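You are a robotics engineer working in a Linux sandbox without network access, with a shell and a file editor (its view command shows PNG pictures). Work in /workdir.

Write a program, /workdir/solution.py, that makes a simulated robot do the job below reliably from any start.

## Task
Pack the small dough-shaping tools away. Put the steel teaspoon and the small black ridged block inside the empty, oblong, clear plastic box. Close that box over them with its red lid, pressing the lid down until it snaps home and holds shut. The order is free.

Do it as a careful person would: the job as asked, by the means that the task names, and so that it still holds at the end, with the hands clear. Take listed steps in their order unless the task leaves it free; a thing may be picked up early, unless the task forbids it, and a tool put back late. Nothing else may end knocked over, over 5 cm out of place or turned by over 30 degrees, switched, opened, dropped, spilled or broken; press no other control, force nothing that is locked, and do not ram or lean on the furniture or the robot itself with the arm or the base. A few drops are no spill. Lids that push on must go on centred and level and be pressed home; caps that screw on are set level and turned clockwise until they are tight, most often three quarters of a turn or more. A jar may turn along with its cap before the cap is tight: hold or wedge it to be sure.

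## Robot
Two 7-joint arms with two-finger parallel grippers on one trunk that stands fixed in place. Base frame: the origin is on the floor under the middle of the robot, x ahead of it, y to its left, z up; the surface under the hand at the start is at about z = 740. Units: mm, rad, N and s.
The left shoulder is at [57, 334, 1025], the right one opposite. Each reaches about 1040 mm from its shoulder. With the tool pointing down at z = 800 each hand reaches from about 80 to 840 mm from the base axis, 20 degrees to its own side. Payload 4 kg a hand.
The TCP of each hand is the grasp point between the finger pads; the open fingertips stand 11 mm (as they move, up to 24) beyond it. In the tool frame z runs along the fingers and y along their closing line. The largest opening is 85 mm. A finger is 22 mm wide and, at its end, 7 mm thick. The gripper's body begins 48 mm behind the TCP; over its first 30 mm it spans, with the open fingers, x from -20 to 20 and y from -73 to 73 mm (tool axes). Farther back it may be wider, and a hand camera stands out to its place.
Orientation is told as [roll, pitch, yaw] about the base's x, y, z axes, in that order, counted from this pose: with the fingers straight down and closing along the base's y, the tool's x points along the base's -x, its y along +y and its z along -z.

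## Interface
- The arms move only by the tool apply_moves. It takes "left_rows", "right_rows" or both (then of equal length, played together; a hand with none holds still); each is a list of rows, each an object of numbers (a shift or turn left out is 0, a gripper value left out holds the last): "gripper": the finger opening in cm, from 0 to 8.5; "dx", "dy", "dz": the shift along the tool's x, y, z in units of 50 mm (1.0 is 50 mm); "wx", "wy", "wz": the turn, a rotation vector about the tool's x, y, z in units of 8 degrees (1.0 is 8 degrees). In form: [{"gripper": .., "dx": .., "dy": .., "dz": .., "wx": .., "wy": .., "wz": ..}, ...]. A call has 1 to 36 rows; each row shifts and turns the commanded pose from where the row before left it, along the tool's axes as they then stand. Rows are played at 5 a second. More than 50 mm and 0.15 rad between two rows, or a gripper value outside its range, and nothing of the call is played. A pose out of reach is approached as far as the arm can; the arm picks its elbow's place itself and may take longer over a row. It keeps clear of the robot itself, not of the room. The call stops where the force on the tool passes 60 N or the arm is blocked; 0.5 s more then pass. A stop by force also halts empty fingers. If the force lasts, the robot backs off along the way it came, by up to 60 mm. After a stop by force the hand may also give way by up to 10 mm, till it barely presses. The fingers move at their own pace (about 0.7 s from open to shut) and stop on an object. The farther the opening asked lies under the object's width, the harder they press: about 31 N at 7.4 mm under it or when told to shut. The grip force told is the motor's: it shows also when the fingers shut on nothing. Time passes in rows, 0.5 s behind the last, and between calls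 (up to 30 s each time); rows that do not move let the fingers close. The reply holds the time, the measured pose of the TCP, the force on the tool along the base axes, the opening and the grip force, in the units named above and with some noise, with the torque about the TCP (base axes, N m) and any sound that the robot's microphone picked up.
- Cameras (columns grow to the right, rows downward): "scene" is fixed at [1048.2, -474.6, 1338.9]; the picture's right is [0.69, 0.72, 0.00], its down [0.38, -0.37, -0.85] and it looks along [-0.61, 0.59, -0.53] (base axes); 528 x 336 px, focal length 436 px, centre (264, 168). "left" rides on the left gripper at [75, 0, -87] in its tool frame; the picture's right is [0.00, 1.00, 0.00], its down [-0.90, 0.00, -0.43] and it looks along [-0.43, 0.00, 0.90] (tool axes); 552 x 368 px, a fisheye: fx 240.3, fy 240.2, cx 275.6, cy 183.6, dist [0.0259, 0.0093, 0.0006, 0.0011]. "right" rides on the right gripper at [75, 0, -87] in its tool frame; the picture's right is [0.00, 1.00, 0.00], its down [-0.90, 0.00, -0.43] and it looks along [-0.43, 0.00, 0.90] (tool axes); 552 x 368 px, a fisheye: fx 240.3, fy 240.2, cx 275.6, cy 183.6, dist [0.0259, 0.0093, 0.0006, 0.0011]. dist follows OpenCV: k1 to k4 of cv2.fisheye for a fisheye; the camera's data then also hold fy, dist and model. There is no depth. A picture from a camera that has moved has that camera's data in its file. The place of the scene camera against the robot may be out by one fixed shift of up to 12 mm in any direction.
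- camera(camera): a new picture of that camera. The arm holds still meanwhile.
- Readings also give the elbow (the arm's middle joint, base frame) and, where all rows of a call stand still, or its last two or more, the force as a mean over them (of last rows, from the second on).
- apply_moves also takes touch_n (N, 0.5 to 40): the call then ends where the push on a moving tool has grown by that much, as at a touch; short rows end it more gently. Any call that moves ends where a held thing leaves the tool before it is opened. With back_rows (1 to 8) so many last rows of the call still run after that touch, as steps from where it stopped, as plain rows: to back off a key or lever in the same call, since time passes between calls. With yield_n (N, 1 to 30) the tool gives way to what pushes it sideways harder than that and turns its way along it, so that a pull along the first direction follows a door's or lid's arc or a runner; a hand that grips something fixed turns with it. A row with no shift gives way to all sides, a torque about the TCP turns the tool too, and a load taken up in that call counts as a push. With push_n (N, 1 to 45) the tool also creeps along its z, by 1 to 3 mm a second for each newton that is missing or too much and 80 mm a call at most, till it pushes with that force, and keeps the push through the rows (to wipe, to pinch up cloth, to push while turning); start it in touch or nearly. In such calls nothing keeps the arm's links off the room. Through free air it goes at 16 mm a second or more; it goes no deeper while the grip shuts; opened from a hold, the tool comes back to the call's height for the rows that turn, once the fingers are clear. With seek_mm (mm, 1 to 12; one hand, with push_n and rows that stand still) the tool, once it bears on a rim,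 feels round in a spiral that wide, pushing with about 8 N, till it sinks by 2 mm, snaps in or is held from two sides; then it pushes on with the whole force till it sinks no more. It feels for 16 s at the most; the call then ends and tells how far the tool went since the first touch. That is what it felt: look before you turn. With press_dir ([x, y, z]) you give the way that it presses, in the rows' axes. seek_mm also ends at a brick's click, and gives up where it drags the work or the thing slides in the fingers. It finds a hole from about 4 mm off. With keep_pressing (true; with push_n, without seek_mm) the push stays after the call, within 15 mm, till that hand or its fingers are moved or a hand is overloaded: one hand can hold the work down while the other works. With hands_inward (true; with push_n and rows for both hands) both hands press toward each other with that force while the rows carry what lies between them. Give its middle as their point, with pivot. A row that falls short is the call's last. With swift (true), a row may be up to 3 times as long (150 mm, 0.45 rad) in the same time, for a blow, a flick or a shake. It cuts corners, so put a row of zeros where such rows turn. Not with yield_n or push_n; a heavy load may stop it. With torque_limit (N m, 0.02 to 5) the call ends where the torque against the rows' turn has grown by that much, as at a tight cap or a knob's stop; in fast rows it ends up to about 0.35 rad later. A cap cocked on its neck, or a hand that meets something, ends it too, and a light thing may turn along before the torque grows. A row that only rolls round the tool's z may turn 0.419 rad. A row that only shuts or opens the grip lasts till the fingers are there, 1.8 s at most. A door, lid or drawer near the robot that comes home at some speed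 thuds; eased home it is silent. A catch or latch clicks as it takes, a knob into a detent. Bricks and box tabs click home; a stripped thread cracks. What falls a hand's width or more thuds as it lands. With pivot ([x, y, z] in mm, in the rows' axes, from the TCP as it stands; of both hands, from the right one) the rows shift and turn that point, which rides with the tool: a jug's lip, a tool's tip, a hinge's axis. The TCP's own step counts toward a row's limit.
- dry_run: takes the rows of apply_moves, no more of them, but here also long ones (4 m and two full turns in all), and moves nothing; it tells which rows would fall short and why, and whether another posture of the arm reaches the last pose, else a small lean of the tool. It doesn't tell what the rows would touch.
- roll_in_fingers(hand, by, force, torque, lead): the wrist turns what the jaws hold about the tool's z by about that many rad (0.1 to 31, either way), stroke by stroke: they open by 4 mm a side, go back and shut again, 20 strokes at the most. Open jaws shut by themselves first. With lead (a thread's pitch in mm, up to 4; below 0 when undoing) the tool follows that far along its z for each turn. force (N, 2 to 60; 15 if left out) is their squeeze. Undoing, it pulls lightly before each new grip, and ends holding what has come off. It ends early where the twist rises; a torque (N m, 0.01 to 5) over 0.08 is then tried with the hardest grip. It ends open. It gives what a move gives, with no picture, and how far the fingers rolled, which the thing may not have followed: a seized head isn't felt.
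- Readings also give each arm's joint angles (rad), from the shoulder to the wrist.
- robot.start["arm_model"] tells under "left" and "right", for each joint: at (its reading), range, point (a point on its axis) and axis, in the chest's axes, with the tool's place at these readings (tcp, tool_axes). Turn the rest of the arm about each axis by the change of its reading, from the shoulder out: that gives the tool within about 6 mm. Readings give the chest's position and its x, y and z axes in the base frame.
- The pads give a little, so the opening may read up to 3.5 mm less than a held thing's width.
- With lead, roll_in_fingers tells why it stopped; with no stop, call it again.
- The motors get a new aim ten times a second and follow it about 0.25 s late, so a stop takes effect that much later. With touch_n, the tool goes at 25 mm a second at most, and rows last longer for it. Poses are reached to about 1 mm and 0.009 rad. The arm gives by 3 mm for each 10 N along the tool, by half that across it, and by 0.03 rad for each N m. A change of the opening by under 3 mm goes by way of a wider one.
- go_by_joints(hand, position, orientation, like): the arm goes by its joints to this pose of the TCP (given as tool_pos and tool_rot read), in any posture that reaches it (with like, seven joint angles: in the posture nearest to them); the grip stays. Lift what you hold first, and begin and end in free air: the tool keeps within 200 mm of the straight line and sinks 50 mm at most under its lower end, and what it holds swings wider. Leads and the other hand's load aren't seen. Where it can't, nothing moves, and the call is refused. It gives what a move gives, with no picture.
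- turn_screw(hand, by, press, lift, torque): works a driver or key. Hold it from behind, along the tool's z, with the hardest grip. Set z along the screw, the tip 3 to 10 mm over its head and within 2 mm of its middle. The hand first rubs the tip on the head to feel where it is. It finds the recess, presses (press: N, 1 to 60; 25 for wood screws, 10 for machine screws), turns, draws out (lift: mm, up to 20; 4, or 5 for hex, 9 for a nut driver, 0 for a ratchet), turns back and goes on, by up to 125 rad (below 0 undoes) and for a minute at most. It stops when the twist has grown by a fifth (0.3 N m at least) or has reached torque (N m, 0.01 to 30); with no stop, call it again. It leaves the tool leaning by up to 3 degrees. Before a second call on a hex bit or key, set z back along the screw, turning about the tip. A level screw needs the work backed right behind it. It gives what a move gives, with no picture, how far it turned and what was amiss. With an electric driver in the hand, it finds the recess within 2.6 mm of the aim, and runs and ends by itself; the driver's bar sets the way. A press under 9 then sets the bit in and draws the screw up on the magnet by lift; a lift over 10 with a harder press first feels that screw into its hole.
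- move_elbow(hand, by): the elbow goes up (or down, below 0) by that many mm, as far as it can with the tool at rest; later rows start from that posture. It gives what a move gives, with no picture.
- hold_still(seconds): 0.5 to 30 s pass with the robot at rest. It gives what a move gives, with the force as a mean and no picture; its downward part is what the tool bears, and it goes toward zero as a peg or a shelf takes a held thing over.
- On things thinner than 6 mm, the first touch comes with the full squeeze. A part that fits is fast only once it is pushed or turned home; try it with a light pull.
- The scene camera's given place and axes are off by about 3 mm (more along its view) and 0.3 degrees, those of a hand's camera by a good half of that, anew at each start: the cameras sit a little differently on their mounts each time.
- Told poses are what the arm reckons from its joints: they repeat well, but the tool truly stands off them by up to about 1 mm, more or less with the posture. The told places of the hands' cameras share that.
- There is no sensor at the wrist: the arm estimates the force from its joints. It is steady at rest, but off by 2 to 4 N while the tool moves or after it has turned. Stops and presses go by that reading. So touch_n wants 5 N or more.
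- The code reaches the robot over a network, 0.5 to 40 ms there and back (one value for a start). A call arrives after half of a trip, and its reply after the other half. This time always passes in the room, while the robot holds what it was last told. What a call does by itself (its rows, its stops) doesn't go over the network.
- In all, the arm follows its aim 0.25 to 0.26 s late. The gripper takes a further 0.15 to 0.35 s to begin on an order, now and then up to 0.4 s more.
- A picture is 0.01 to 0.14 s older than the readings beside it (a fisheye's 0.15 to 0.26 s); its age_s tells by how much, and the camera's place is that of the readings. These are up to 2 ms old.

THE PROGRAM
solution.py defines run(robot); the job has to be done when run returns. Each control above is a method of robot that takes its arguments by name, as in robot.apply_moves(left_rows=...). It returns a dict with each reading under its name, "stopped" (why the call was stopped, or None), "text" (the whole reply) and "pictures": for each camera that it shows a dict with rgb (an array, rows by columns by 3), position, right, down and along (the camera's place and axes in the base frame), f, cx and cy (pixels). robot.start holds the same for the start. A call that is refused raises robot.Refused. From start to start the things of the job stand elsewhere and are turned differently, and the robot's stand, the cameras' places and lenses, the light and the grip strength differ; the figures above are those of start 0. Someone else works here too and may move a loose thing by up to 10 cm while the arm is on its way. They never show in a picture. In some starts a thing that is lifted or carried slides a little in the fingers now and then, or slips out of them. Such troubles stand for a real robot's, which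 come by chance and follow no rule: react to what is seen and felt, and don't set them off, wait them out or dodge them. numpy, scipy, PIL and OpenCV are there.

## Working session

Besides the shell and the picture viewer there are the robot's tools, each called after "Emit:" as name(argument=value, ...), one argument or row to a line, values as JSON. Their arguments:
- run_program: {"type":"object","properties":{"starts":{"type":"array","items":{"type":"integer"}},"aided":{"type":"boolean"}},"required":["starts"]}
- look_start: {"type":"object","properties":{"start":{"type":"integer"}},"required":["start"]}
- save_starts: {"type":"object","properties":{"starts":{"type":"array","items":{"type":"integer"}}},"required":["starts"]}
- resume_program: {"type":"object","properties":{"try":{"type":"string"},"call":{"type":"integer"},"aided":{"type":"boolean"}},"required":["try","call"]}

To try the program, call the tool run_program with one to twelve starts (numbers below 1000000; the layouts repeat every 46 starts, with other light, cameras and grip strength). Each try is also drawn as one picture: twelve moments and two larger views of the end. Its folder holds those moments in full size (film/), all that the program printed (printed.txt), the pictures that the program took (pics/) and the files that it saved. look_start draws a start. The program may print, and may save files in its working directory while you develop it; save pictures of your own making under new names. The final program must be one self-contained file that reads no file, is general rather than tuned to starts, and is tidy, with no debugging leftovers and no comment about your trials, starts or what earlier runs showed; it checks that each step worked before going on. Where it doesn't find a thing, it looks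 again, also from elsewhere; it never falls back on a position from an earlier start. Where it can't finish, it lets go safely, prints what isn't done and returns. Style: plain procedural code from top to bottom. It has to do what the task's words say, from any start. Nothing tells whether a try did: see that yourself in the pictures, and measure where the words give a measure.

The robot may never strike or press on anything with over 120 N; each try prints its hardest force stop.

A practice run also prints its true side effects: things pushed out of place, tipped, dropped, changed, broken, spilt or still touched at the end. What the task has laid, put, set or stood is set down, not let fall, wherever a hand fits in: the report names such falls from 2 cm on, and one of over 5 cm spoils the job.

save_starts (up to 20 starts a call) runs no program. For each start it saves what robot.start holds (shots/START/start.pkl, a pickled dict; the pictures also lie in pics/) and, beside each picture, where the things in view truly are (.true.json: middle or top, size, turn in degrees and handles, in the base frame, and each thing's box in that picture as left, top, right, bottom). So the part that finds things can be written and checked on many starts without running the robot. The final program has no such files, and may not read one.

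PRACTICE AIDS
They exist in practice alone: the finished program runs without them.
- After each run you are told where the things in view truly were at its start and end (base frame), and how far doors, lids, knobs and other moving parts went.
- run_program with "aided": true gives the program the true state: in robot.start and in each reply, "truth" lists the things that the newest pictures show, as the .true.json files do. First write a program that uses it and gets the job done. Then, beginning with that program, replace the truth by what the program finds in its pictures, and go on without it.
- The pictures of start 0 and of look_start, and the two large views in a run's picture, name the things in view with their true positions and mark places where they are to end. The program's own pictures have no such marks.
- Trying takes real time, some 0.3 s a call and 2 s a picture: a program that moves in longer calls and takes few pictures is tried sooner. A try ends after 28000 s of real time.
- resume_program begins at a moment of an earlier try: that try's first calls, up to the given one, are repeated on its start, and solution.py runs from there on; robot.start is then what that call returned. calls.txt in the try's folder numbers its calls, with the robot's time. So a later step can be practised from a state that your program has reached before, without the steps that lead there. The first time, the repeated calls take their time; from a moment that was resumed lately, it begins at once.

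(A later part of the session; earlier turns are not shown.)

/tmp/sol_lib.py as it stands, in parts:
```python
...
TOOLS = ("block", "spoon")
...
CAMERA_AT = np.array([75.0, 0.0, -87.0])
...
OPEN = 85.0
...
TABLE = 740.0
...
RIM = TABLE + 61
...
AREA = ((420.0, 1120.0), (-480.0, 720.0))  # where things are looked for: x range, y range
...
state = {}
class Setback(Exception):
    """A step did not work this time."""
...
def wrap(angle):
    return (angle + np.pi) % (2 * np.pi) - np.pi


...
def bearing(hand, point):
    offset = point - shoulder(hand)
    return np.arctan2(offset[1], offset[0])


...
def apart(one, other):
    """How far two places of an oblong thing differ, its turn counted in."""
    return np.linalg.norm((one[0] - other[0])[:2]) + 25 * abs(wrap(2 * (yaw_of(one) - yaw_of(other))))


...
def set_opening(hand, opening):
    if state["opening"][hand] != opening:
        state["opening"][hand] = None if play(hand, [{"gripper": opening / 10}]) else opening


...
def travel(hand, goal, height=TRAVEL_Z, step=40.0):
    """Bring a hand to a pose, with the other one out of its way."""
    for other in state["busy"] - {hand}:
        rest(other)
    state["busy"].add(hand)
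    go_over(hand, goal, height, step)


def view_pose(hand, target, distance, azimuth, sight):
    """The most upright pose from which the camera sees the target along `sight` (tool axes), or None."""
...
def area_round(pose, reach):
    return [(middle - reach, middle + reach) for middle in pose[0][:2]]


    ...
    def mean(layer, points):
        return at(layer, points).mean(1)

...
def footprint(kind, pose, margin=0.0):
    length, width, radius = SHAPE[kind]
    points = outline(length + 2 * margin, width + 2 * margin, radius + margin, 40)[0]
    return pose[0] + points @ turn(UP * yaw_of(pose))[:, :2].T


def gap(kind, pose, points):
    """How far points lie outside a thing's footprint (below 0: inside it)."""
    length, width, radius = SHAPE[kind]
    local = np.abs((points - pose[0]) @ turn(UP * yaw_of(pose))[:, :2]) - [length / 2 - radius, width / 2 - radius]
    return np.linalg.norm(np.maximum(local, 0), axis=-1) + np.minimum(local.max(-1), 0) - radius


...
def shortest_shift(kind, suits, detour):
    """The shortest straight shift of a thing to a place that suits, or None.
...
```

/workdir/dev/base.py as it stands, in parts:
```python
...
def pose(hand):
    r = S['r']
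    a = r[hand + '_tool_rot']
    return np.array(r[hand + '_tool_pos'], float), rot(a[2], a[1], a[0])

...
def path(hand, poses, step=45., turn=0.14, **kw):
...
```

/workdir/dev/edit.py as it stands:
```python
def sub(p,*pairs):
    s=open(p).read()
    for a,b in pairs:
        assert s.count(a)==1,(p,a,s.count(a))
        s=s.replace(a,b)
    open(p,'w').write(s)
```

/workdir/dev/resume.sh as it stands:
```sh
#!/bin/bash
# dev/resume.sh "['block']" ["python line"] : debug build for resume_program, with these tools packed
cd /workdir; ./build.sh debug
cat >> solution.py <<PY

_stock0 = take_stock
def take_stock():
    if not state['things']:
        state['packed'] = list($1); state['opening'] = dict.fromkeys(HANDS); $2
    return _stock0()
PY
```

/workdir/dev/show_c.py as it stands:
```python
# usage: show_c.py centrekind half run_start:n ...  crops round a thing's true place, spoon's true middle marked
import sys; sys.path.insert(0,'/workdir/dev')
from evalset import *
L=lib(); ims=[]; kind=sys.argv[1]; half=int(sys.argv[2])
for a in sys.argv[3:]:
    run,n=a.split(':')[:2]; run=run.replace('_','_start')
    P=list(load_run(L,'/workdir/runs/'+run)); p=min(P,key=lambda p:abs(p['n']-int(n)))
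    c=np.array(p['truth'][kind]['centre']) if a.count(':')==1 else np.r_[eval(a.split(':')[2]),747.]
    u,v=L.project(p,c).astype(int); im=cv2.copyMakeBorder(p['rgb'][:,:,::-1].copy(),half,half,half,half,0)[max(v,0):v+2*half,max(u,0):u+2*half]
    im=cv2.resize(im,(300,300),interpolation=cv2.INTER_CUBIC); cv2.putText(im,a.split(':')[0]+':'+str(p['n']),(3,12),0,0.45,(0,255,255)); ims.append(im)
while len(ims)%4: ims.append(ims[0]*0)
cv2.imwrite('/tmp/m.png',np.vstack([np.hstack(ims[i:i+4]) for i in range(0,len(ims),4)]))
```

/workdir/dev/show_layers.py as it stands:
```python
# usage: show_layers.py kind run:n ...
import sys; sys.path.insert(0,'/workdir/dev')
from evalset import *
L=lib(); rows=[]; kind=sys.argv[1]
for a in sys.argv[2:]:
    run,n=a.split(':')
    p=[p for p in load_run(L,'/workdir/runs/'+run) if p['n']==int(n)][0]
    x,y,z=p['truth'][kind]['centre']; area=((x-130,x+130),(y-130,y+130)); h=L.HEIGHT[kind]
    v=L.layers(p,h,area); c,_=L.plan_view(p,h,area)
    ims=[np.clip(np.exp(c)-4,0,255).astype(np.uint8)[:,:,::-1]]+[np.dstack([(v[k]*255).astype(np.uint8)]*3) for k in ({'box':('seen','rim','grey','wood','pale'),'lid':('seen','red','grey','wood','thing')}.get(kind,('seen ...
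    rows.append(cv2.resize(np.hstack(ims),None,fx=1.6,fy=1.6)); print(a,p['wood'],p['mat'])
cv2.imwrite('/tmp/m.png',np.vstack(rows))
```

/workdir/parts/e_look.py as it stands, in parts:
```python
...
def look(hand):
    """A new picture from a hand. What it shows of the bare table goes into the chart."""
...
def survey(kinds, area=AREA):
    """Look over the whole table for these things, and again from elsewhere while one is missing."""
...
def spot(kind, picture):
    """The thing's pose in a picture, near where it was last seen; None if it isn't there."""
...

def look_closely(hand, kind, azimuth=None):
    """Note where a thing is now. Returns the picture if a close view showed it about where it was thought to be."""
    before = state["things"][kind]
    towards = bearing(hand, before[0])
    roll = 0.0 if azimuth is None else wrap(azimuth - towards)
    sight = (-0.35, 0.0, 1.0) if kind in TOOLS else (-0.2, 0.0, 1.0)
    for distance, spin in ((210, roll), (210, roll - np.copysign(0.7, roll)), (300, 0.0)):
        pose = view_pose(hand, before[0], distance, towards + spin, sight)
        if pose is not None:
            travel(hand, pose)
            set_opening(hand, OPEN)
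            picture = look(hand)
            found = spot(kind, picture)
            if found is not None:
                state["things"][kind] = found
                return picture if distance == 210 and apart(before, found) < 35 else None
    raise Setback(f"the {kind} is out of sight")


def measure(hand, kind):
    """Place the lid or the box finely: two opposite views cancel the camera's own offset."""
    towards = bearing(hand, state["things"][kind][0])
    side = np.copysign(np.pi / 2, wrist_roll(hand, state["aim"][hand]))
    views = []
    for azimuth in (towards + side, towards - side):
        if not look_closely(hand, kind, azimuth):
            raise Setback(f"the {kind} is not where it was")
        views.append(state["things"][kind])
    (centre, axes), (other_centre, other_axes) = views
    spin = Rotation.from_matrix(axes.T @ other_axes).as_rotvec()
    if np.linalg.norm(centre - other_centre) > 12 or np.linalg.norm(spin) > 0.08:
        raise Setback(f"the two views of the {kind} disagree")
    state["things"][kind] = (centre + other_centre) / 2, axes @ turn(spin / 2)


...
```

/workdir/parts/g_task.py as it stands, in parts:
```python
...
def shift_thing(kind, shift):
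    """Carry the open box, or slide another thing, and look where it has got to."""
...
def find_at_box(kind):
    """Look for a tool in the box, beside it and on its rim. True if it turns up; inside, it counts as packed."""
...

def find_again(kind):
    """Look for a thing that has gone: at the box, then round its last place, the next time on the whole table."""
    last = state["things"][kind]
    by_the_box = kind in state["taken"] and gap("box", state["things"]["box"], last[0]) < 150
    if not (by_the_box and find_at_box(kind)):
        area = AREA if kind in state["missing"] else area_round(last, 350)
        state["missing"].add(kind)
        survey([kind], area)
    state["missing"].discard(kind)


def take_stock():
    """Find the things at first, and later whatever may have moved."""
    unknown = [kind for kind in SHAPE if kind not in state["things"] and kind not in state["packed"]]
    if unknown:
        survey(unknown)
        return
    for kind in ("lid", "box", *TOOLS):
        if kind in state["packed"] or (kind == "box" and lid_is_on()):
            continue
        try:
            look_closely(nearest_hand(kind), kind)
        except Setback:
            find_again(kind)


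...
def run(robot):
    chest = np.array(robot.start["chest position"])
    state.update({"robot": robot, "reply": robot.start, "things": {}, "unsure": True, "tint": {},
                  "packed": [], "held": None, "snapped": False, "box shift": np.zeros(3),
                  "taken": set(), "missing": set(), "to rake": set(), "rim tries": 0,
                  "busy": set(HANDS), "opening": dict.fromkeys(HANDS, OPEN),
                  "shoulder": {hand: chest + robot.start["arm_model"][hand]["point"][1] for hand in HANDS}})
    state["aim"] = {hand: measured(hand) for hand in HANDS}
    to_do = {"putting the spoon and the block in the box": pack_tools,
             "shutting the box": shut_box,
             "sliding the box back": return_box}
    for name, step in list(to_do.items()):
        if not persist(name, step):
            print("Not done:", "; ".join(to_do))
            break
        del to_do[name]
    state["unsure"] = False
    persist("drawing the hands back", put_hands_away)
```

Emit:
run_program(
  starts=[76,77,78,79,80,81,104,105,108,109,111,114],
  aided=true,
)

```text
start 76: the program ran to its end; ended at 320 s after 222 calls; force stops 0; side effects: none; picture: runs/051_start76/film.png
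truly, at the start (base frame, mm): teaspoon middle [726.0, 267.0, 747.0], turned 105.0 degrees; food box top [756.0, 34.0, 744.0], turned 123.0 degrees; small ridged block middle [891.0, 258.0, 746.0], turned -87.0 degrees; food box middle [756.0, 34.0, 770.0], turned 123.0 degrees
truly, at the end (base frame, mm): teaspoon middle [756.0, 34.0, 751.0], turned 123.0 degrees; food box top [756.0, 34.0, 744.0], turned 123.0 degrees; small ridged block middle [745.0, 124.0, 746.0], turned 6.0 degrees; food box middle [756.0, 34.0, 770.0], turned 123.0 degrees; lid middle [780.0, -220.0, 753.0], turned -90.0 degrees
#53 t=100.7 left stop=row 11 (left hand): the held thing left the tool [] F=[-1.5, 0.7, 0.5] w=0.0
While putting the spoon and the block in the box: the left hand stopped short: stopped in row 11 (left hand): the held thing left the tool; the commanded pose is now the measured one
Not done: putting the spoon and the block in the box; shutting the box; sliding the box back
END clock 319.7 calls 222 cpu 42

start 77: the program ran to its end; ended at 297 s after 165 calls; force stops 0; side effects: none; picture: runs/051_start77/film.png
truly, at the start (base frame, mm): teaspoon middle [665.0, 502.0, 747.0], turned 19.0 degrees; food box top [686.0, 108.0, 744.0], turned 178.0 degrees; small ridged block middle [777.0, 320.0, 746.0], turned -144.0 degrees; food box middle [686.0, 108.0, 770.0], turned 178.0 degrees; lid middle [680.0, -220.0, 753.0], turned -90.0 degrees
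truly, at the end (base frame, mm): teaspoon middle [697.0, 107.0, 760.0], turned 1.0 degrees; food box top [696.0, 107.0, 744.0], turned 178.0 degrees; small ridged block middle [696.0, 106.0, 750.0], turned 179.0 degrees; food box middle [696.0, 107.0, 770.0], turned 178.0 degrees; lid middle [696.0, 107.0, 799.0], turned -2.0 degrees
#40 t=81.6 left stop=row 5 (left hand): the held thing left the tool [] F=[-0.7, -0.1, -1.3] w=0.0
While putting the spoon and the block in the box: the spoon is not in the grip, which reads 0.0 mm
#89 t=163.5 right stop=row 14 (right hand): the held thing left the tool [] F=[0.3, 0.1, -0.7] w=0.0
While shutting the box: the right hand stopped short: stopped in row 14 (right hand): the held thing left the tool; the commanded pose is now the measured one
#116 t=212.6 right stop=row 7 (right hand): the held thing left the tool [] F=[-0.8, -0.6, -1.2] w=0.0
While shutting the box: the right hand stopped short: stopped in row 7 (right hand): the held thing left the tool; the commanded pose is now the measured one
END clock 297.2 calls 165 cpu 33

start 78: the program ran to its end; ended at 284 s after 157 calls; force stops 0; side effects: none; picture: runs/051_start78/film.png
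truly, at the start (base frame, mm): teaspoon middle [630.0, 285.0, 747.0], turned 1.0 degrees; food box top [635.0, 7.0, 744.0], turned -121.0 degrees; small ridged block middle [922.0, -19.0, 746.0], turned 109.0 degrees; food box middle [635.0, 7.0, 770.0], turned -121.0 degrees; lid middle [730.0, -270.0, 753.0], turned -90.0 degrees
truly, at the end (base frame, mm): teaspoon middle [634.0, 11.0, 751.0], turned 59.0 degrees; food box top [635.0, 10.0, 744.0], turned -120.0 degrees; food box middle [635.0, 10.0, 770.0], turned -120.0 degrees; lid middle [635.0, 10.0, 799.0], turned 60.0 degrees
#96 t=182.4 right stop=row 9 (right hand): the held thing left the tool [] F=[-0.1, 1.3, -1.2] w=0.0
While shutting the box: the right hand stopped short: stopped in row 9 (right hand): the held thing left the tool; the commanded pose is now the measured one
END clock 283.9 calls 157 cpu 29

start 79: the program ran to its end; ended at 289 s after 161 calls; force stops 0; side effects: none; picture: runs/051_start79/film.png
truly, at the start (base frame, mm): teaspoon middle [759.0, 276.0, 747.0], turned 73.0 degrees; food box top [978.0, 70.0, 744.0], turned -42.0 degrees; small ridged block middle [698.0, 366.0, 746.0], turned -88.0 degrees; food box middle [978.0, 70.0, 770.0], turned -42.0 degrees
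truly, at the end (base frame, mm): food box middle [965.0, 69.0, 770.0], turned -39.0 degrees
While putting the spoon and the block in the box: the spoon is not in the grip, which reads 0.0 mm
END clock 288.5 calls 161 cpu 26

start 80: the program ran to its end; ended at 320 s after 186 calls; force stops 0; side effects: none; picture: runs/051_start80/film.png
truly, at the start (base frame, mm): teaspoon middle [871.0, 259.0, 747.0], turned -145.0 degrees; food box top [807.0, 56.0, 744.0], turned 59.0 degrees; small ridged block middle [738.0, 395.0, 746.0], turned 164.0 degrees; food box middle [807.0, 56.0, 770.0], turned 59.0 degrees
truly, at the end (base frame, mm): teaspoon middle [798.0, 53.0, 757.0], turned -121.0 degrees; food box top [800.0, 53.0, 744.0], turned 58.0 degrees; food box middle [800.0, 53.0, 770.0], turned 58.0 degrees
#23 t=57.4 left stop=row 15 (left hand): the held thing left the tool [] F=[-1.8, -0.6, 0.0] w=0.0
While putting the spoon and the block in the box: the left hand stopped short: stopped in row 15 (left hand): the held thing left the tool; the commanded pose is now the measured one
#91 t=167.1 left stop=row 10 (left hand): the held thing left the tool [] F=[-0.5, -2.1, 1.2] w=0.0
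While putting the spoon and the block in the box: the left hand stopped short: stopped in row 10 (left hand): the held thing left the tool; the commanded pose is now the measured one
END clock 319.8 calls 186 cpu 32

start 81: the program ran to its end; ended at 223 s after 118 calls; force stops 0; side effects: none; picture: runs/051_start81/film.png
truly, at the start (base frame, mm): teaspoon middle [730.0, 266.0, 747.0], turned -2.0 degrees; food box top [914.0, 150.0, 744.0], turned 1.0 degrees; small ridged block middle [802.0, 478.0, 746.0], turned 157.0 degrees; food box middle [914.0, 150.0, 770.0], turned 1.0 degrees
truly, at the end (base frame, mm): food box middle [906.0, 144.0, 770.0], turned 1.0 degrees
END clock 223.1 calls 118 cpu 28

start 104: the program ran to its end; ended at 247 s after 131 calls; force stops 0; side effects: none; picture: runs/051_start104/film.png
truly, at the start (base frame, mm): teaspoon middle [795.0, 267.0, 747.0], turned 51.0 degrees; food box top [655.0, -173.0, 744.0], turned -88.0 degrees; small ridged block middle [726.0, 143.0, 746.0], turned 67.0 degrees; food box middle [655.0, -173.0, 770.0], turned -88.0 degrees; lid middle [780.0, -220.0, 753.0], turned -90.0 degrees
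truly, at the end (base frame, mm): food box top [657.0, -162.0, 744.0], turned -89.0 degrees; food box middle [657.0, -162.0, 770.0], turned -89.0 degrees; lid middle [657.0, -162.0, 799.0], turned 91.0 degrees
END clock 246.8 calls 131 cpu 26

start 105: the program ran to its end; ended at 244 s after 133 calls; force stops 0; side effects: none; picture: runs/051_start105/film.png
truly, at the start (base frame, mm): teaspoon middle [703.0, 439.0, 747.0], turned 2.0 degrees; food box top [751.0, -13.0, 744.0], turned 58.0 degrees; small ridged block middle [1005.0, 64.0, 746.0], turned -8.0 degrees; food box middle [751.0, -13.0, 770.0], turned 58.0 degrees; lid middle [730.0, -220.0, 753.0], turned -90.0 degrees
truly, at the end (base frame, mm): food box top [745.0, -6.0, 744.0], turned 58.0 degrees; food box middle [745.0, -6.0, 770.0], turned 58.0 degrees
END clock 243.9 calls 133 cpu 27

start 108: the program ran to its end; ended at 229 s after 128 calls; force stops 0; side effects: none; picture: runs/051_start108/film.png
truly, at the start (base frame, mm): teaspoon middle [786.0, 315.0, 747.0], turned 93.0 degrees; food box top [672.0, 217.0, 744.0], turned -90.0 degrees; small ridged block middle [914.0, 252.0, 746.0], turned 109.0 degrees; food box middle [672.0, 217.0, 770.0], turned -90.0 degrees
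truly, at the end (base frame, mm): teaspoon middle [675.0, 211.0, 751.0], turned -90.0 degrees; food box middle [674.0, 212.0, 770.0], turned -90.0 degrees; lid middle [674.0, 212.0, 799.0], turned -90.0 degrees
END clock 228.7 calls 128 cpu 26

start 109: the program ran to its end; ended at 234 s after 133 calls; force stops 0; side effects: none; picture: runs/051_start109/film.png
truly, at the start (base frame, mm): teaspoon middle [682.0, 319.0, 747.0], turned 180.0 degrees; food box top [781.0, 106.0, 744.0], turned -69.0 degrees; small ridged block middle [886.0, 307.0, 746.0], turned -60.0 degrees; food box middle [781.0, 106.0, 770.0], turned -69.0 degrees
truly, at the end (base frame, mm): teaspoon middle [783.0, 101.0, 751.0], turned 111.0 degrees; food box top [784.0, 101.0, 744.0], turned -69.0 degrees; small ridged block middle [768.0, 96.0, 757.0], turned -63.0 degrees; food box middle [784.0, 101.0, 770.0], turned -69.0 degrees
While putting the spoon and the block in the box: the fingertips missed the block
END clock 233.9 calls 133 cpu 28

start 111: the program ran to its end; ended at 304 s after 171 calls; force stops 0; side effects: none; picture: runs/051_start111/film.png
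truly, at the start (base frame, mm): teaspoon middle [566.0, 372.0, 747.0], turned -160.0 degrees; food box top [590.0, 139.0, 744.0], turned 1.0 degrees; small ridged block middle [974.0, 88.0, 746.0], turned -74.0 degrees; food box middle [590.0, 139.0, 770.0], turned 1.0 degrees; lid middle [680.0, -220.0, 753.0], turned -90.0 degrees
truly, at the end (base frame, mm): teaspoon middle [598.0, 137.0, 751.0], turned 180.0 degrees; food box top [598.0, 138.0, 744.0], turned 0.0 degrees; small ridged block middle [598.0, 124.0, 757.0], turned -171.0 degrees; food box middle [598.0, 138.0, 770.0], turned 0.0 degrees; lid middle [598.0, 138.0, 799.0], turned 0.0 degrees
While putting the spoon and the block in the box: the block is not in the grip, which reads 59.8 mm
While putting the spoon and the block in the box: the fingers landed on the block
#123 t=220.4 right stop=row 10 (right hand): the held thing left the tool [] F=[0.3, 0.2, -1.2] w=0.0
While shutting the box: the right hand stopped short: stopped in row 10 (right hand): the held thing left the tool; the commanded pose is now the measured one
END clock 303.8 calls 171 cpu 29

start 114: the program ran to its end; ended at 269 s after 149 calls; force stops 0; side effects: none; picture: runs/051_start114/film.png
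truly, at the start (base frame, mm): teaspoon middle [612.0, 430.0, 747.0], turned -170.0 degrees; food box top [724.0, 184.0, 744.0], turned -123.0 degrees; small ridged block middle [915.0, 266.0, 746.0], turned 85.0 degrees; food box middle [724.0, 184.0, 770.0], turned -123.0 degrees; lid middle [730.0, -170.0, 753.0], turned -90.0 degrees
truly, at the end (base frame, mm): teaspoon middle [727.0, 187.0, 751.0], turned -123.0 degrees; food box middle [727.0, 187.0, 770.0], turned -123.0 degrees; lid middle [727.0, 187.0, 799.0], turned 57.0 degrees
While shutting the box: the fingers met something beside the lid
END clock 269.3 calls 149 cpu 30
```

```bash
cd /workdir; sed -n 1,400p runs/051_start76/trace.txt | cut -c1-170 | sed -n 30,110p
```

```text
While putting the spoon and the block in the box: the left hand stopped short: stopped in row 11 (left hand): the held thing left the tool; the commanded pose is now the 
  #54 released [array([740.7,  87.1, 845.7])]
  #57 spot lid at [ 783.9 -221.3  753. ] yaw -90 err [ 3.9 -1.3] -0.3 truez 753.0 tilt 3
  #61 spot box at [758.5  32.4 801. ] yaw 123 err [ 2.5 -1.6] 0.3 truez 770.0 tilt 0
  #63 spot block None (true [745.0, 124.0, 746.0])
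  #65 spot block None (true [745.0, 124.0, 746.0])
  #67 spot block None (true [745.0, 124.0, 746.0])
  #69 spot box at [758.6  32.  801. ] yaw 123 err [ 2.6 -2. ] 0.3 truez 770.0 tilt 0
  #69 spot block None (true [745.0, 124.0, 746.0])
  #69 in box block False
  #69 rim breaks 0.15 at 177
  #71 spot box at [758.6  35.8 801. ] yaw 123 err [2.6 1.8] 0.3 truez 770.0 tilt 0
  #71 spot block None (true [745.0, 124.0, 746.0])
  #71 in box block False
  #71 rim breaks 0.10 at 178
  #73 spot box at [755.8  31.6 801. ] yaw 123 err [-0.2 -2.4] 0.3 truez 770.0 tilt 0
  #73 spot block None (true [745.0, 124.0, 746.0])
  #73 in box block False
  #73 rim breaks 0.12 at 173
  #75 spot box at [759.   32.8 801. ] yaw 123 err [ 3.  -1.2] 0.3 truez 770.0 tilt 0
  #75 spot block None (true [745.0, 124.0, 746.0])
  #75 in box block False
  #75 rim breaks 0.13 at 174
  #89 survey block at [750.1 122.9 747. ] yaw 5 err [ 5.1 -1.1] -1.2 truez 746.0 tilt 180
  #89 edge 606.0
  #89 plan block ('left', 0.17, 1, 1)
  #91 spot block None (true [745.0, 124.0, 746.0])
  #93 spot block None (true [745.0, 124.0, 746.0])
  #95 spot block at [748.2 129.  747. ] yaw 4 err [3.2 5. ] -1.8 truez 746.0 tilt 180
  #95 plan block ('left', 0.17, 1, 1)
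  #97 spot block None (true [745.0, 124.0, 746.0])
  #99 spot block None (true [745.0, 124.0, 746.0])
  #101 spot block at [748.3 129.2 747. ] yaw 9 err [3.3 5.2] 2.7 truez 746.0 tilt 180
  #101 plan block ('left', 0.17, 1, 1)
  #103 spot block None (true [745.0, 124.0, 746.0])
  #105 spot block None (true [745.0, 124.0, 746.0])
  #107 spot block at [747.5 128.6 747. ] yaw 7 err [2.5 4.6] 1.1 truez 746.0 tilt 180
  #107 plan block ('left', 0.0, 1, 1)
  #109 spot block None (true [745.0, 124.0, 746.0])
  #111 spot block None (true [745.0, 124.0, 746.0])
  #113 spot block at [747.9 128.  747. ] yaw 7 err [2.9 4. ] 0.9 truez 746.0 tilt 180
  #113 plan block ('left', 0.17, 1, 1)
  #115 spot block None (true [745.0, 124.0, 746.0])
  #117 spot block None (true [745.0, 124.0, 746.0])
  #119 spot block at [747.9 128.7 747. ] yaw 5 err [2.9 4.7] -1.1 truez 746.0 tilt 180
  #119 plan block ('left', 0.17, 1, 1)
  #121 spot block None (true [745.0, 124.0, 746.0])
  #123 spot block None (true [745.0, 124.0, 746.0])
  #125 spot block at [748.3 127.9 747. ] yaw 7 err [3.3 3.9] 1.0 truez 746.0 tilt 180
  #125 plan block ('left', 0.17, 1, 1)
  #127 spot block None (true [745.0, 124.0, 746.0])
  #129 spot block None (true [745.0, 124.0, 746.0])
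  #131 spot block at [748.3 128.5 747. ] yaw 5 err [3.3 4.5] -1.1 truez 746.0 tilt 180
  #131 plan block ('left', 0.17, 1, 1)
  #133 spot block None (true [745.0, 124.0, 746.0])
  #135 spot block None (true [745.0, 124.0, 746.0])
  #137 spot block at [747.9 128.  747. ] yaw 7 err [2.9 4. ] 1.2 truez 746.0 tilt 180
  #137 plan block ('left', 0.17, 1, 1)
  #139 spot block None (true [745.0, 124.0, 746.0])
  #141 spot block None (true [745.0, 124.0, 746.0])
  #143 spot block at [747.7 129.1 747. ] yaw 7 err [2.7 5.1] 0.8 truez 746.0 tilt 180
  #143 plan block ('left', 0.0, 1, 1)
  #145 spot block None (true [745.0, 124.0, 746.0])
  #147 spot block None (true [745.0, 124.0, 746.0])
  #149 spot block at [748.5 128.2 747. ] yaw 7 err [3.5 4.2] 1.0 truez 746.0 tilt 180
  #149 plan block ('left', 0.17, 1, 1)
  #151 spot block None (true [745.0, 124.0, 746.0])
  #153 spot block None (true [745.0, 124.0, 746.0])
  #155 spot block at [748.1 127.6 747. ] yaw 4 err [3.1 3.6] -2.4 truez 746.0 tilt 180
  #155 plan block ('left', 0.17, 1, 1)
  #157 spot block None (true [745.0, 124.0, 746.0])
  #159 spot block None (true [745.0, 124.0, 746.0])
  #161 spot block at [747.8 128.9 747. ] yaw 7 err [2.8 4.9] 0.9 truez 746.0 tilt 180
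  #161 plan block ('left', 0.0, 1, 1)
  #163 spot block None (true [745.0, 124.0, 746.0])
  #165 spot block None (true [745.0, 124.0, 746.0])
  #167 spot block at [749.2 126.  747. ] yaw 2 err [4.2 2. ] -3.9 truez 746.0 tilt 180
  #167 plan block ('left', 0.17, 1, 1)
  #169 spot block None (true [745.0, 124.0, 746.0])
  #171 spot block None (true [745.0, 124.0, 746.0])
  #173 spot block at [748.2 127.7 747. ] yaw 4 err [3.2 3.7] -1.6 truez 746.0 tilt 180
```

View /workdir/runs/051_start76/film.png

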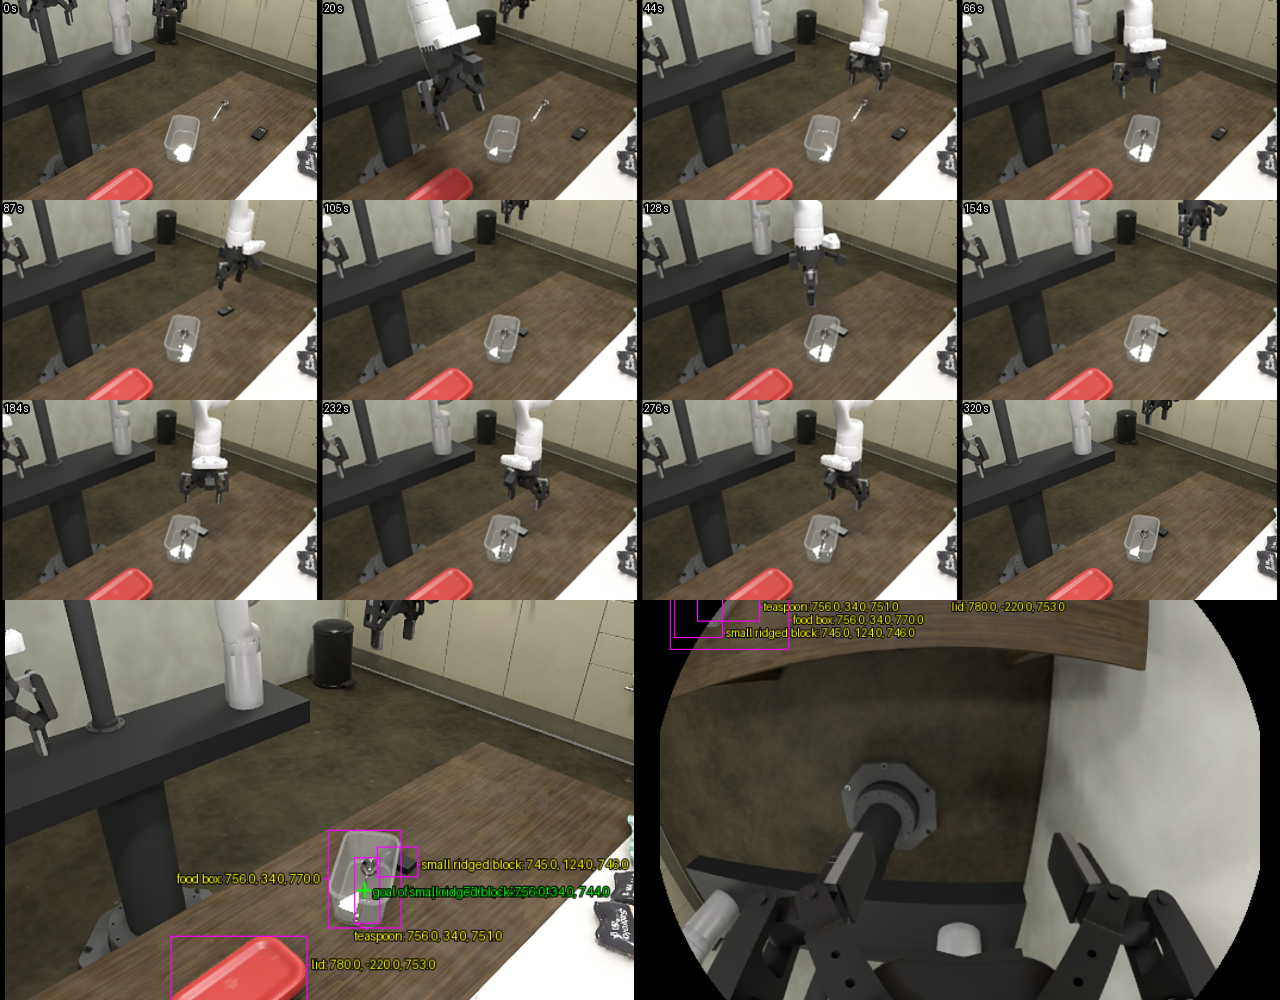

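```bash
cd /workdir && python dev/show_c.py block 110 051_76:63 051_76:65 051_76:67 051_76:69 051_76:71 051_76:73 051_76:91 051_76:93 051_76:95 051_76:97 051_76:99 051_76:101 && cp /tmp/m.png /tmp/m1.png && python dev/show_layers.py block 051_start76:91 051_start76:93 051_start76:95 051_start76:63
```

```text
051_start76:91 [4.555763  4.392279  4.1452603] 1.1273942
051_start76:93 [4.501714  4.336259  4.0797935] 1.1508718
051_start76:95 [4.3769617 4.209327  3.9461071] 1.1827297
051_start76:63 [4.6831856 4.5164065 4.262406 ] 1.1
```

View /tmp/m1.png

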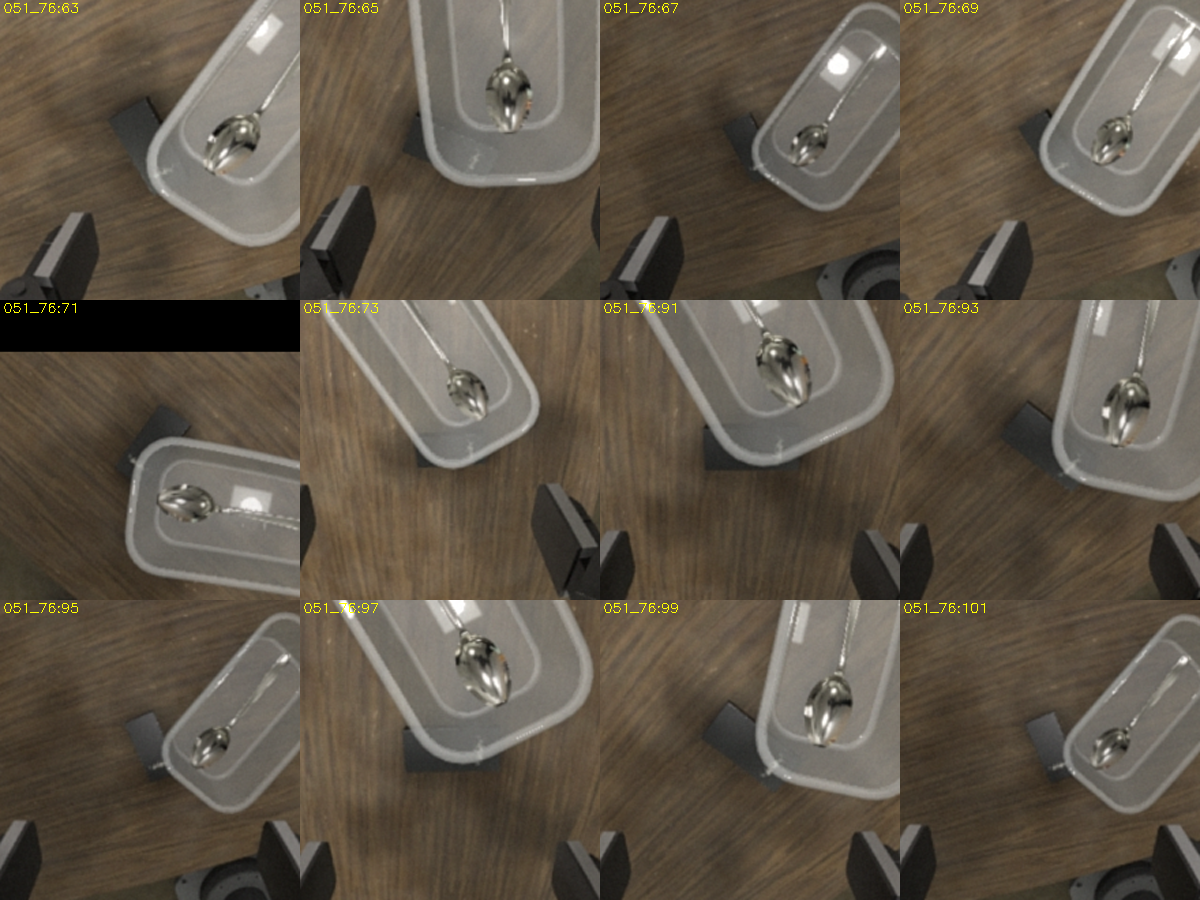

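View /tmp/m.png

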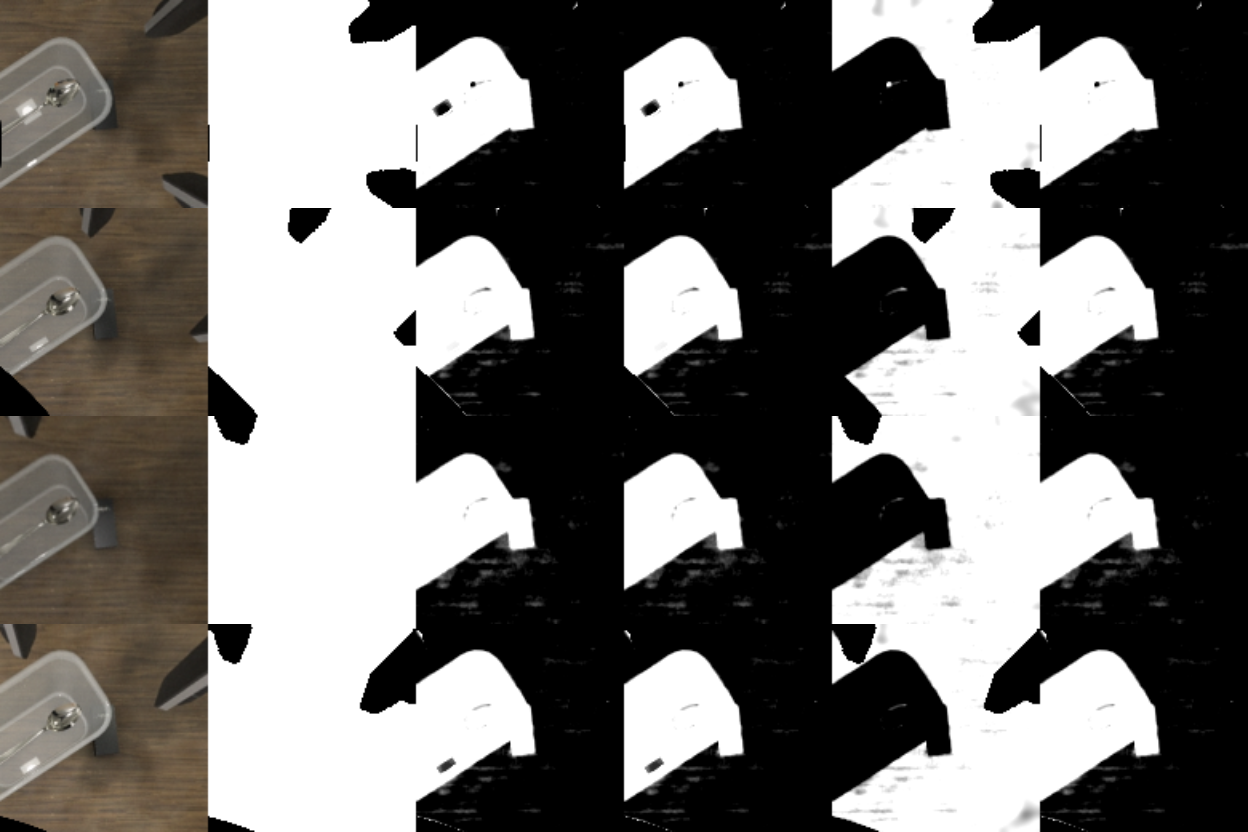

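```bash
cd /workdir && for s in 79 109 111 114; do echo "=== $s"; grep -B5 -A7 -E "^While" runs/051_start$s/trace.txt | cut -c1-150 | grep -v "rim breaks" | head -42; done; for s in 77 78 79 80 81 104 105 108 109 111 114; do echo $s $(grep -c "heard: snap" runs/051_start$s/trace.txt); done | xargs
```

```text
=== 79
  #45 plan spoon ('left', 0.0, 0, 1)
  #47 spot spoon at [761.5 276.3 747. ] yaw 74 err [2.5 0.3] 0.5 truez 747.0 tilt 0
  #51 touch_down None z 767.9 w 36.4
  #52 grip left spoon 0.0
While putting the spoon and the block in the box: the spoon is not in the grip, which reads 0.0 mm
  #53 released [array([761.7, 276.6, 767.7])]
  #57 spot lid at [ 781.1 -170.4  753. ] yaw -90 err [ 1.1 -0.4] -0.0 truez 753.0 tilt 3
  #61 spot box at [719.9 114.3 801. ] yaw 141 err [-0.1 -2.7] -0.4 truez 770.0 tilt 0
  #63 spot spoon at [850.5 269.4 747. ] yaw 72 err [ 1.5 -1.6] 2.4 truez 747.0 tilt 13
  #63 rearrange ['spoon'] ('spoon', array([-105.,   30.,    0.]))
  #65 spot spoon at [850.3 269.4 747. ] yaw 73 err [ 1.3 -1.6] 3.3 truez 747.0 tilt 13
  #65 rearrange ['spoon'] ('spoon', array([-105.,   30.,    0.]))
=== 109
  #32 rearrange ['block'] ('block', array([-150.,    0.,    0.]))
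  #34 spot block at [887.3 308.  747. ] yaw 118 err [1.3 1. ] -2.3 truez 746.0 tilt 0
  #34 rearrange ['block'] ('block', array([-150.,    0.,    0.]))
  #38 touch_down None z 770.9 w 0.0
While putting the spoon and the block in the box: the fingertips missed the block
  #42 spot lid at [ 778.7 -221.2  753. ] yaw -90 err [-1.3 -1.2] -0.2 truez 753.0 tilt 3
  #46 spot box at [783.7 106.5 801. ] yaw 111 err [2.7 0.5] -0.4 truez 770.0 tilt 0
  #48 spot block at [870.6 216.  747. ] yaw 123 err [2.6 1. ] -0.1 truez 746.0 tilt 0
  #48 rearrange ['block'] ('block', array([-135.,   60.,    0.]))
  #50 spot block at [871.  213.2 747. ] yaw 123 err [ 3.  -1.8] -0.3 truez 746.0 tilt 0
  #50 rearrange ['block'] ('block', array([-135.,   60.,    0.]))
      #54 t=102.9 left stop=row 8 (left hand): TOUCH [] F=[0.5, -0.7, 2.2] w=0.0
=== 111
  #44 shifted block [-240.  135.    0.] box shift [0. 0. 0.]
  #44 plan block ('left', 0.0, 1, 1)
  #46 spot block at [746.7 212.4 747. ] yaw 115 err [-4.3 -1.6] -0.2 truez 746.0 tilt 0
  #50 touch_down None z 761.1 w 80.5
  #51 grip left block 59.8
While putting the spoon and the block in the box: the block is not in the grip, which reads 59.8 mm
      #56 t=110.3 left stop=row 12 (left hand): TOUCH [] F=[-1.4, 0.4, 0.4] w=59.8
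  #56 touch_down 3.280772785440149 z 763.8 w 59.8
  #57 released [array([747.5, 213.3, 763.8])]
  #61 spot lid at [ 682.1 -221.3  753. ] yaw -90 err [ 2.1 -1.3] 0.0 truez 753.0 tilt 3
  #65 spot box at [588.7 140.6 801. ] yaw 1 err [-0.3  1.6] -0.3 truez 770.0 tilt 0
  #67 spot block at [747.5 217.6 747. ] yaw 114 err [-3.5  2.6] -1.4 truez 746.0 tilt 0
  #67 plan block ('left', 0.0, 1, 1)
  #69 spot block at [747.5 214.2 747. ] yaw 113 err [-3.5 -0.8] -2.4 truez 746.0 tilt 0
      #73 t=135.0 left stop=row 7 (left hand): TOUCH [] F=[-0.8, -1.7, 2.0] w=80.5
  #73 touch_down 4.780772785440149 z 765.3 w 80.5
While putting the spoon and the block in the box: the fingers landed on the block
  #77 spot lid at [ 681.4 -221.8  753. ] yaw -90 err [ 1.4 -1.8] -0.0 truez 753.0 tilt 3
  #81 spot box at [588.8 140.9 801. ] yaw 1 err [-0.2  1.9] -0.3 truez 770.0 tilt 0
  #83 spot block None (true [698.0, 274.0, 746.0])
  #85 spot block at [695.3 279.7 747. ] yaw 117 err [-2.7  5.7] 2.0 truez 746.0 tilt 0
  #85 plan block ('left', 0.0, 1, 1)
  #87 spot block at [693.6 273.4 747. ] yaw 113 err [-4.4 -0.6] -1.8 truez 746.0 tilt 0
  #91 touch_down None z 759.3 w 80.5
--
  #112 MEASURE right lid at [ 680.7 -220.1  753. ] yaw -90 err [ 0.7 -0.1] 0.0 truez 753.0 tilt 3
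  #116 touch_down None z 770.2 w 39.9
  #120 grip right lid 50.0
  #121 in hand [93.8  1.3  8.8] [0.7 0.4 0.1] F [-1.4  1.4  0.4] dz 1.4 lid z 755.2 lid at [ 678.3 -226.1  755.2] yaw -90 err [-1.7 -1.1] -0.2 truez 7
      #123 t=220.4 right stop=row 10 (right hand): the held thing left the tool [] F=[0.3, 0.2, -1.2] w=0.0
While shutting the box: the right hand stopped short: stopped in row 10 (right hand): the held thing left the tool; the commanded pose is now the meas
  #124 released [array([634.3, -93.8, 871.4])]
  #127 spot lid at [ 683.  -181.3  753. ] yaw -68 err [ 1.  -1.3] 0.1 truez 753.0 tilt 3
  #130 spot box at [589.3 141.2 801. ] yaw 1 err [0.3 2.2] -0.2 truez 770.0 tilt 0
  #133 spot box at [590.  137.5 801. ] yaw 1 err [ 1.  -1.5] -0.2 truez 770.0 tilt 0
  #135 spot box at [589.9 140.7 801. ] yaw 1 err [0.9 1.7] -0.4 truez 770.0 tilt 0
  #135 MEASURE right box at [590.  139.1 801. ] yaw 1 err [1.  0.1] -0.3 truez 770.0 tilt 0
  #137 spot lid at [ 683.2 -178.9  753. ] yaw -68 err [1.2 1.1] 0.1 truez 753.0 tilt 3
=== 114
  #94 spot lid at [ 641.6 -147.   753. ] yaw -90 err [ 0.6 -1. ] 0.1 truez 753.0 tilt 3
  #96 spot lid at [ 639.4 -147.   753. ] yaw -90 err [-1.6 -1. ] 0.1 truez 753.0 tilt 3
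  #96 MEASURE left lid at [ 640.5 -147.   753. ] yaw -90 err [-0.5 -1. ] 0.1 truez 753.0 tilt 3
      #100 t=180.4 left stop=row 6 (left hand): TOUCH [] F=[-3.1, -3.0, 2.6] w=40.0
  #100 touch_down 12.488060034754767 z 781.3 w 40.0
While shutting the box: the fingers met something beside the lid
  #104 spot lid at [ 641.7 -146.1  753. ] yaw -90 err [ 0.7 -0.1] 0.1 truez 753.0 tilt 3
  #108 spot box at [725.9 180.  801. ] yaw 57 err [ 0.9 -2. ] -0.1 truez 770.0 tilt 0
  #110 spot box at [725.9 182.9 801. ] yaw 57 err [0.9 0.9] -0.2 truez 770.0 tilt 0
  #112 spot box at [722.6 181.  801. ] yaw 57 err [-2.4 -1. ] 0.0 truez 770.0 tilt 0
  #112 MEASURE left box at [724.3 181.9 801. ] yaw 57 err [-0.7 -0.1] -0.1 truez 770.0 tilt 0
  #114 spot lid at [ 638.  -147.9  753. ] yaw -90 err [-3.  -1.9] -0.0 truez 753.0 tilt 3
  #116 spot lid at [ 642.  -147.4  753. ] yaw -90 err [ 1.  -1.4] -0.0 truez 753.0 tilt 3
77 1 78 1 79 1 80 1 81 1 104 1 105 1 108 1 109 1 111 1 114 1
```

```bash
cd /workdir && cat runs/0{23,26,28,30,43,49,51}_*/printed.txt | grep -E "^While" | sed -E 's/[0-9]+(\.[0-9]+)?/N/g; s/(left|right)/H/g' | cut -c1-150 | sort | uniq -c | sort -rn; grep -l "met something" runs/0*/printed.txt; sed -n '/#116 spot lid/,/grip left lid/p' runs/051_start114/trace.txt | cut -c1-160
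```

```text
     20 While putting the spoon and the block in the box: the H hand stopped short: stopped in row N (H hand): the held thing H the tool; the commanded pose i
     15 While putting the spoon and the block in the box: the block is not in the grip, which reads N mm
     14 While putting the spoon and the block in the box: the H hand stopped short: the held thing H the tool (injected)
     12 While shutting the box: the fingertips missed the lid
     11 While shutting the box: the H hand stopped short: stopped in row N (H hand): the held thing H the tool; the commanded pose is now the measured one
      9 While putting the spoon and the block in the box: the spoon is not in the grip, which reads N mm
      8 While shutting the box: the H hand stopped short: the held thing H the tool (injected)
      8 While putting the spoon and the block in the box: can't find the spoon
      8 While putting the spoon and the block in the box: can't find the block
      4 While putting the spoon and the block in the box: the block did not go down into the box
      3 While putting the spoon and the block in the box: the fingertips missed the block
      3 While putting the spoon and the block in the box: the fingers landed on the block
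      3 While putting the spoon and the block in the box: the box is not in the grip, which reads N mm
      3 While putting the spoon and the block in the box: the H hand stopped short: out of reach
      2 While shutting the box: no hand can bring the lid to the box
      2 While putting the spoon and the block in the box: the spoon did not go down into the box
      1 While shutting the box: the lid is not where it was
      1 While shutting the box: the fingers met something beside the lid
      1 While shutting the box: the fingers landed on the box
      1 While shutting the box: the box is not where it was
      1 While setting the block down: the H hand stopped short: stopped in row N (H hand): the held thing H the tool; the commanded pose is now the measured o
      1 While putting the spoon and the block in the box: the spoon does not show in the box
      1 While putting the spoon and the block in the box: the fingers landed on the box
      1 While putting the spoon and the block in the box: the block is out of sight
runs/036_start99/printed.txt
runs/051_start114/printed.txt
  #116 spot lid at [ 642.  -147.4  753. ] yaw -90 err [ 1.  -1.4] -0.0 truez 753.0 tilt 3
  #116 MEASURE left lid at [ 640.  -147.7  753. ] yaw -90 err [-1.  -1.7] -0.0 truez 753.0 tilt 3
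  #120 touch_down None z 768.4 w 40.3
  #124 grip left lid 49.9
```

```bash
cd /workdir && python - <<'E'
import sys; sys.path.insert(0,'dev')
from edit import sub
s=open('parts/e_look.py').read()
a=s.index('def look_closely('); b=s.index('def measure(')
s=s[:a]+'''def hidden_share(kind, view):
    """How much of a tool the box hides from the camera of a hand in this pose."""
    eye = view[0] + view[1] @ CAMERA_AT
    points = footprint(kind, state["things"][kind], 4.0)
    at_rim = points + (eye - points) * (RIM - TABLE) / (eye[2] - TABLE)
    return np.mean(gap("box", state["things"]["box"], at_rim) < 0)


def close_views(hand, kind, azimuth):
    """Two near views of a thing, with the camera on the side `azimuth` unless the box is in the way."""
    target = state["things"][kind][0]
    towards = bearing(hand, target)
    roll = 0.0 if azimuth is None else wrap(azimuth - towards)
    spins = [roll, roll - np.copysign(0.7, roll)] + [0.0, 0.7, -0.7, 1.4, -1.4, 2.1, -2.1] * (kind in TOOLS)
    sight = (-0.35, 0.0, 1.0) if kind in TOOLS else (-0.2, 0.0, 1.0)
    views = [view for view in (view_pose(hand, target, 210, towards + spin, sight) for spin in spins) if view]
    if kind in TOOLS:
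        views.sort(key=functools.partial(hidden_share, kind))
    return views[:2], view_pose(hand, target, 300, towards, sight)


def look_closely(hand, kind, azimuth=None):
    """Note where a thing is now. Returns the picture if it showed it well, about where it was thought to be."""
    before = state["things"][kind]
    near, far = close_views(hand, kind, azimuth)
    for view in filter(None, near + [far]):
        travel(hand, view)
        set_opening(hand, OPEN)
        picture = look(hand)
        found = spot(kind, picture)
        if found is not None:
            state["things"][kind] = found
            return picture if apart(before, found) < (35 if view is not far else 12 * (kind in TOOLS)) else None
    raise Setback(f"the {kind} is out of sight")


'''+s[b:]
s=s.replace('''"""Two near views of a thing, with the camera on the side `azimuth` unless the box is in the way."""''','''"""Two near views of a thing, from the side `azimuth` unless the box is in the way, and one from farther off."""''')
open('parts/e_look.py','w').write(s)
s=open('parts/g_task.py').read()
a=s.index('def find_again('); b=s.index('def take_stock(')
s=s[:a]+'''def find_again(kind):
    """Look for a thing that has gone: at the box and round its last place.

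    The next time the whole table is searched, and then the box is drawn nearer to show what lies behind it.
    """
    last, box = state["things"][kind], state["things"]["box"]
    searches = state["searches"][kind] = state["searches"].get(kind, 0) + 1
    by_the_box = kind in state["taken"] and gap("box", box, last[0]) < 150
    if not (by_the_box and find_at_box(kind)):
        if kind in TOOLS and searches == 3:
            shift = shortest_shift("box", lambda place: place[0][0] < box[0][0] - 70, False)
            if shift is not None:
                shift_thing("box", shift)
        survey([kind], area_round(last, 350) if searches == 1 else AREA)
    del state["searches"][kind]


'''+s[b:]
s=s.replace('"missing": set(),','"searches": {},')
open('parts/g_task.py','w').write(s)
E
awk 'length>120' parts/*.py; dev/resume.sh "['spoon']" "state['taken'].add('block')"; sed -n 50,58p runs/051_start76/calls.txt
```

```text
1462 solution.py
50 94.7 s apply_moves
51 96.5 s apply_moves
52 98.0 s apply_moves
53 100.7 s apply_moves
54 102.2 s apply_moves
55 105.3 s apply_moves
56 108.0 s apply_moves
57 108.0 s camera
58 110.9 s apply_moves
```

Emit:
resume_program(
  try="runs/051_start76",
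  call=57,
  aided=true,
)

```text
start 76: the program ran to its end; ended at 363 s after 150 calls; force stops 0; side effects: none; picture: runs/052_start76/film.png
truly, at the start (base frame, mm): teaspoon middle [726.0, 267.0, 747.0], turned 105.0 degrees; food box top [756.0, 34.0, 744.0], turned 123.0 degrees; small ridged block middle [891.0, 258.0, 746.0], turned -87.0 degrees; food box middle [756.0, 34.0, 770.0], turned 123.0 degrees
truly, at the end (base frame, mm): teaspoon middle [749.0, 32.0, 751.0], turned 121.0 degrees; food box top [748.0, 31.0, 744.0], turned 122.0 degrees; food box middle [748.0, 31.0, 770.0], turned 122.0 degrees
#38 t=176.6 left stop=row 5 (left hand): the held thing left the tool [] F=[-0.1, -0.6, 0.9] w=0.0
While putting the spoon and the block in the box: the block is not in the grip, which reads 0.0 mm
END clock 363.3 calls 150 cpu 28
```

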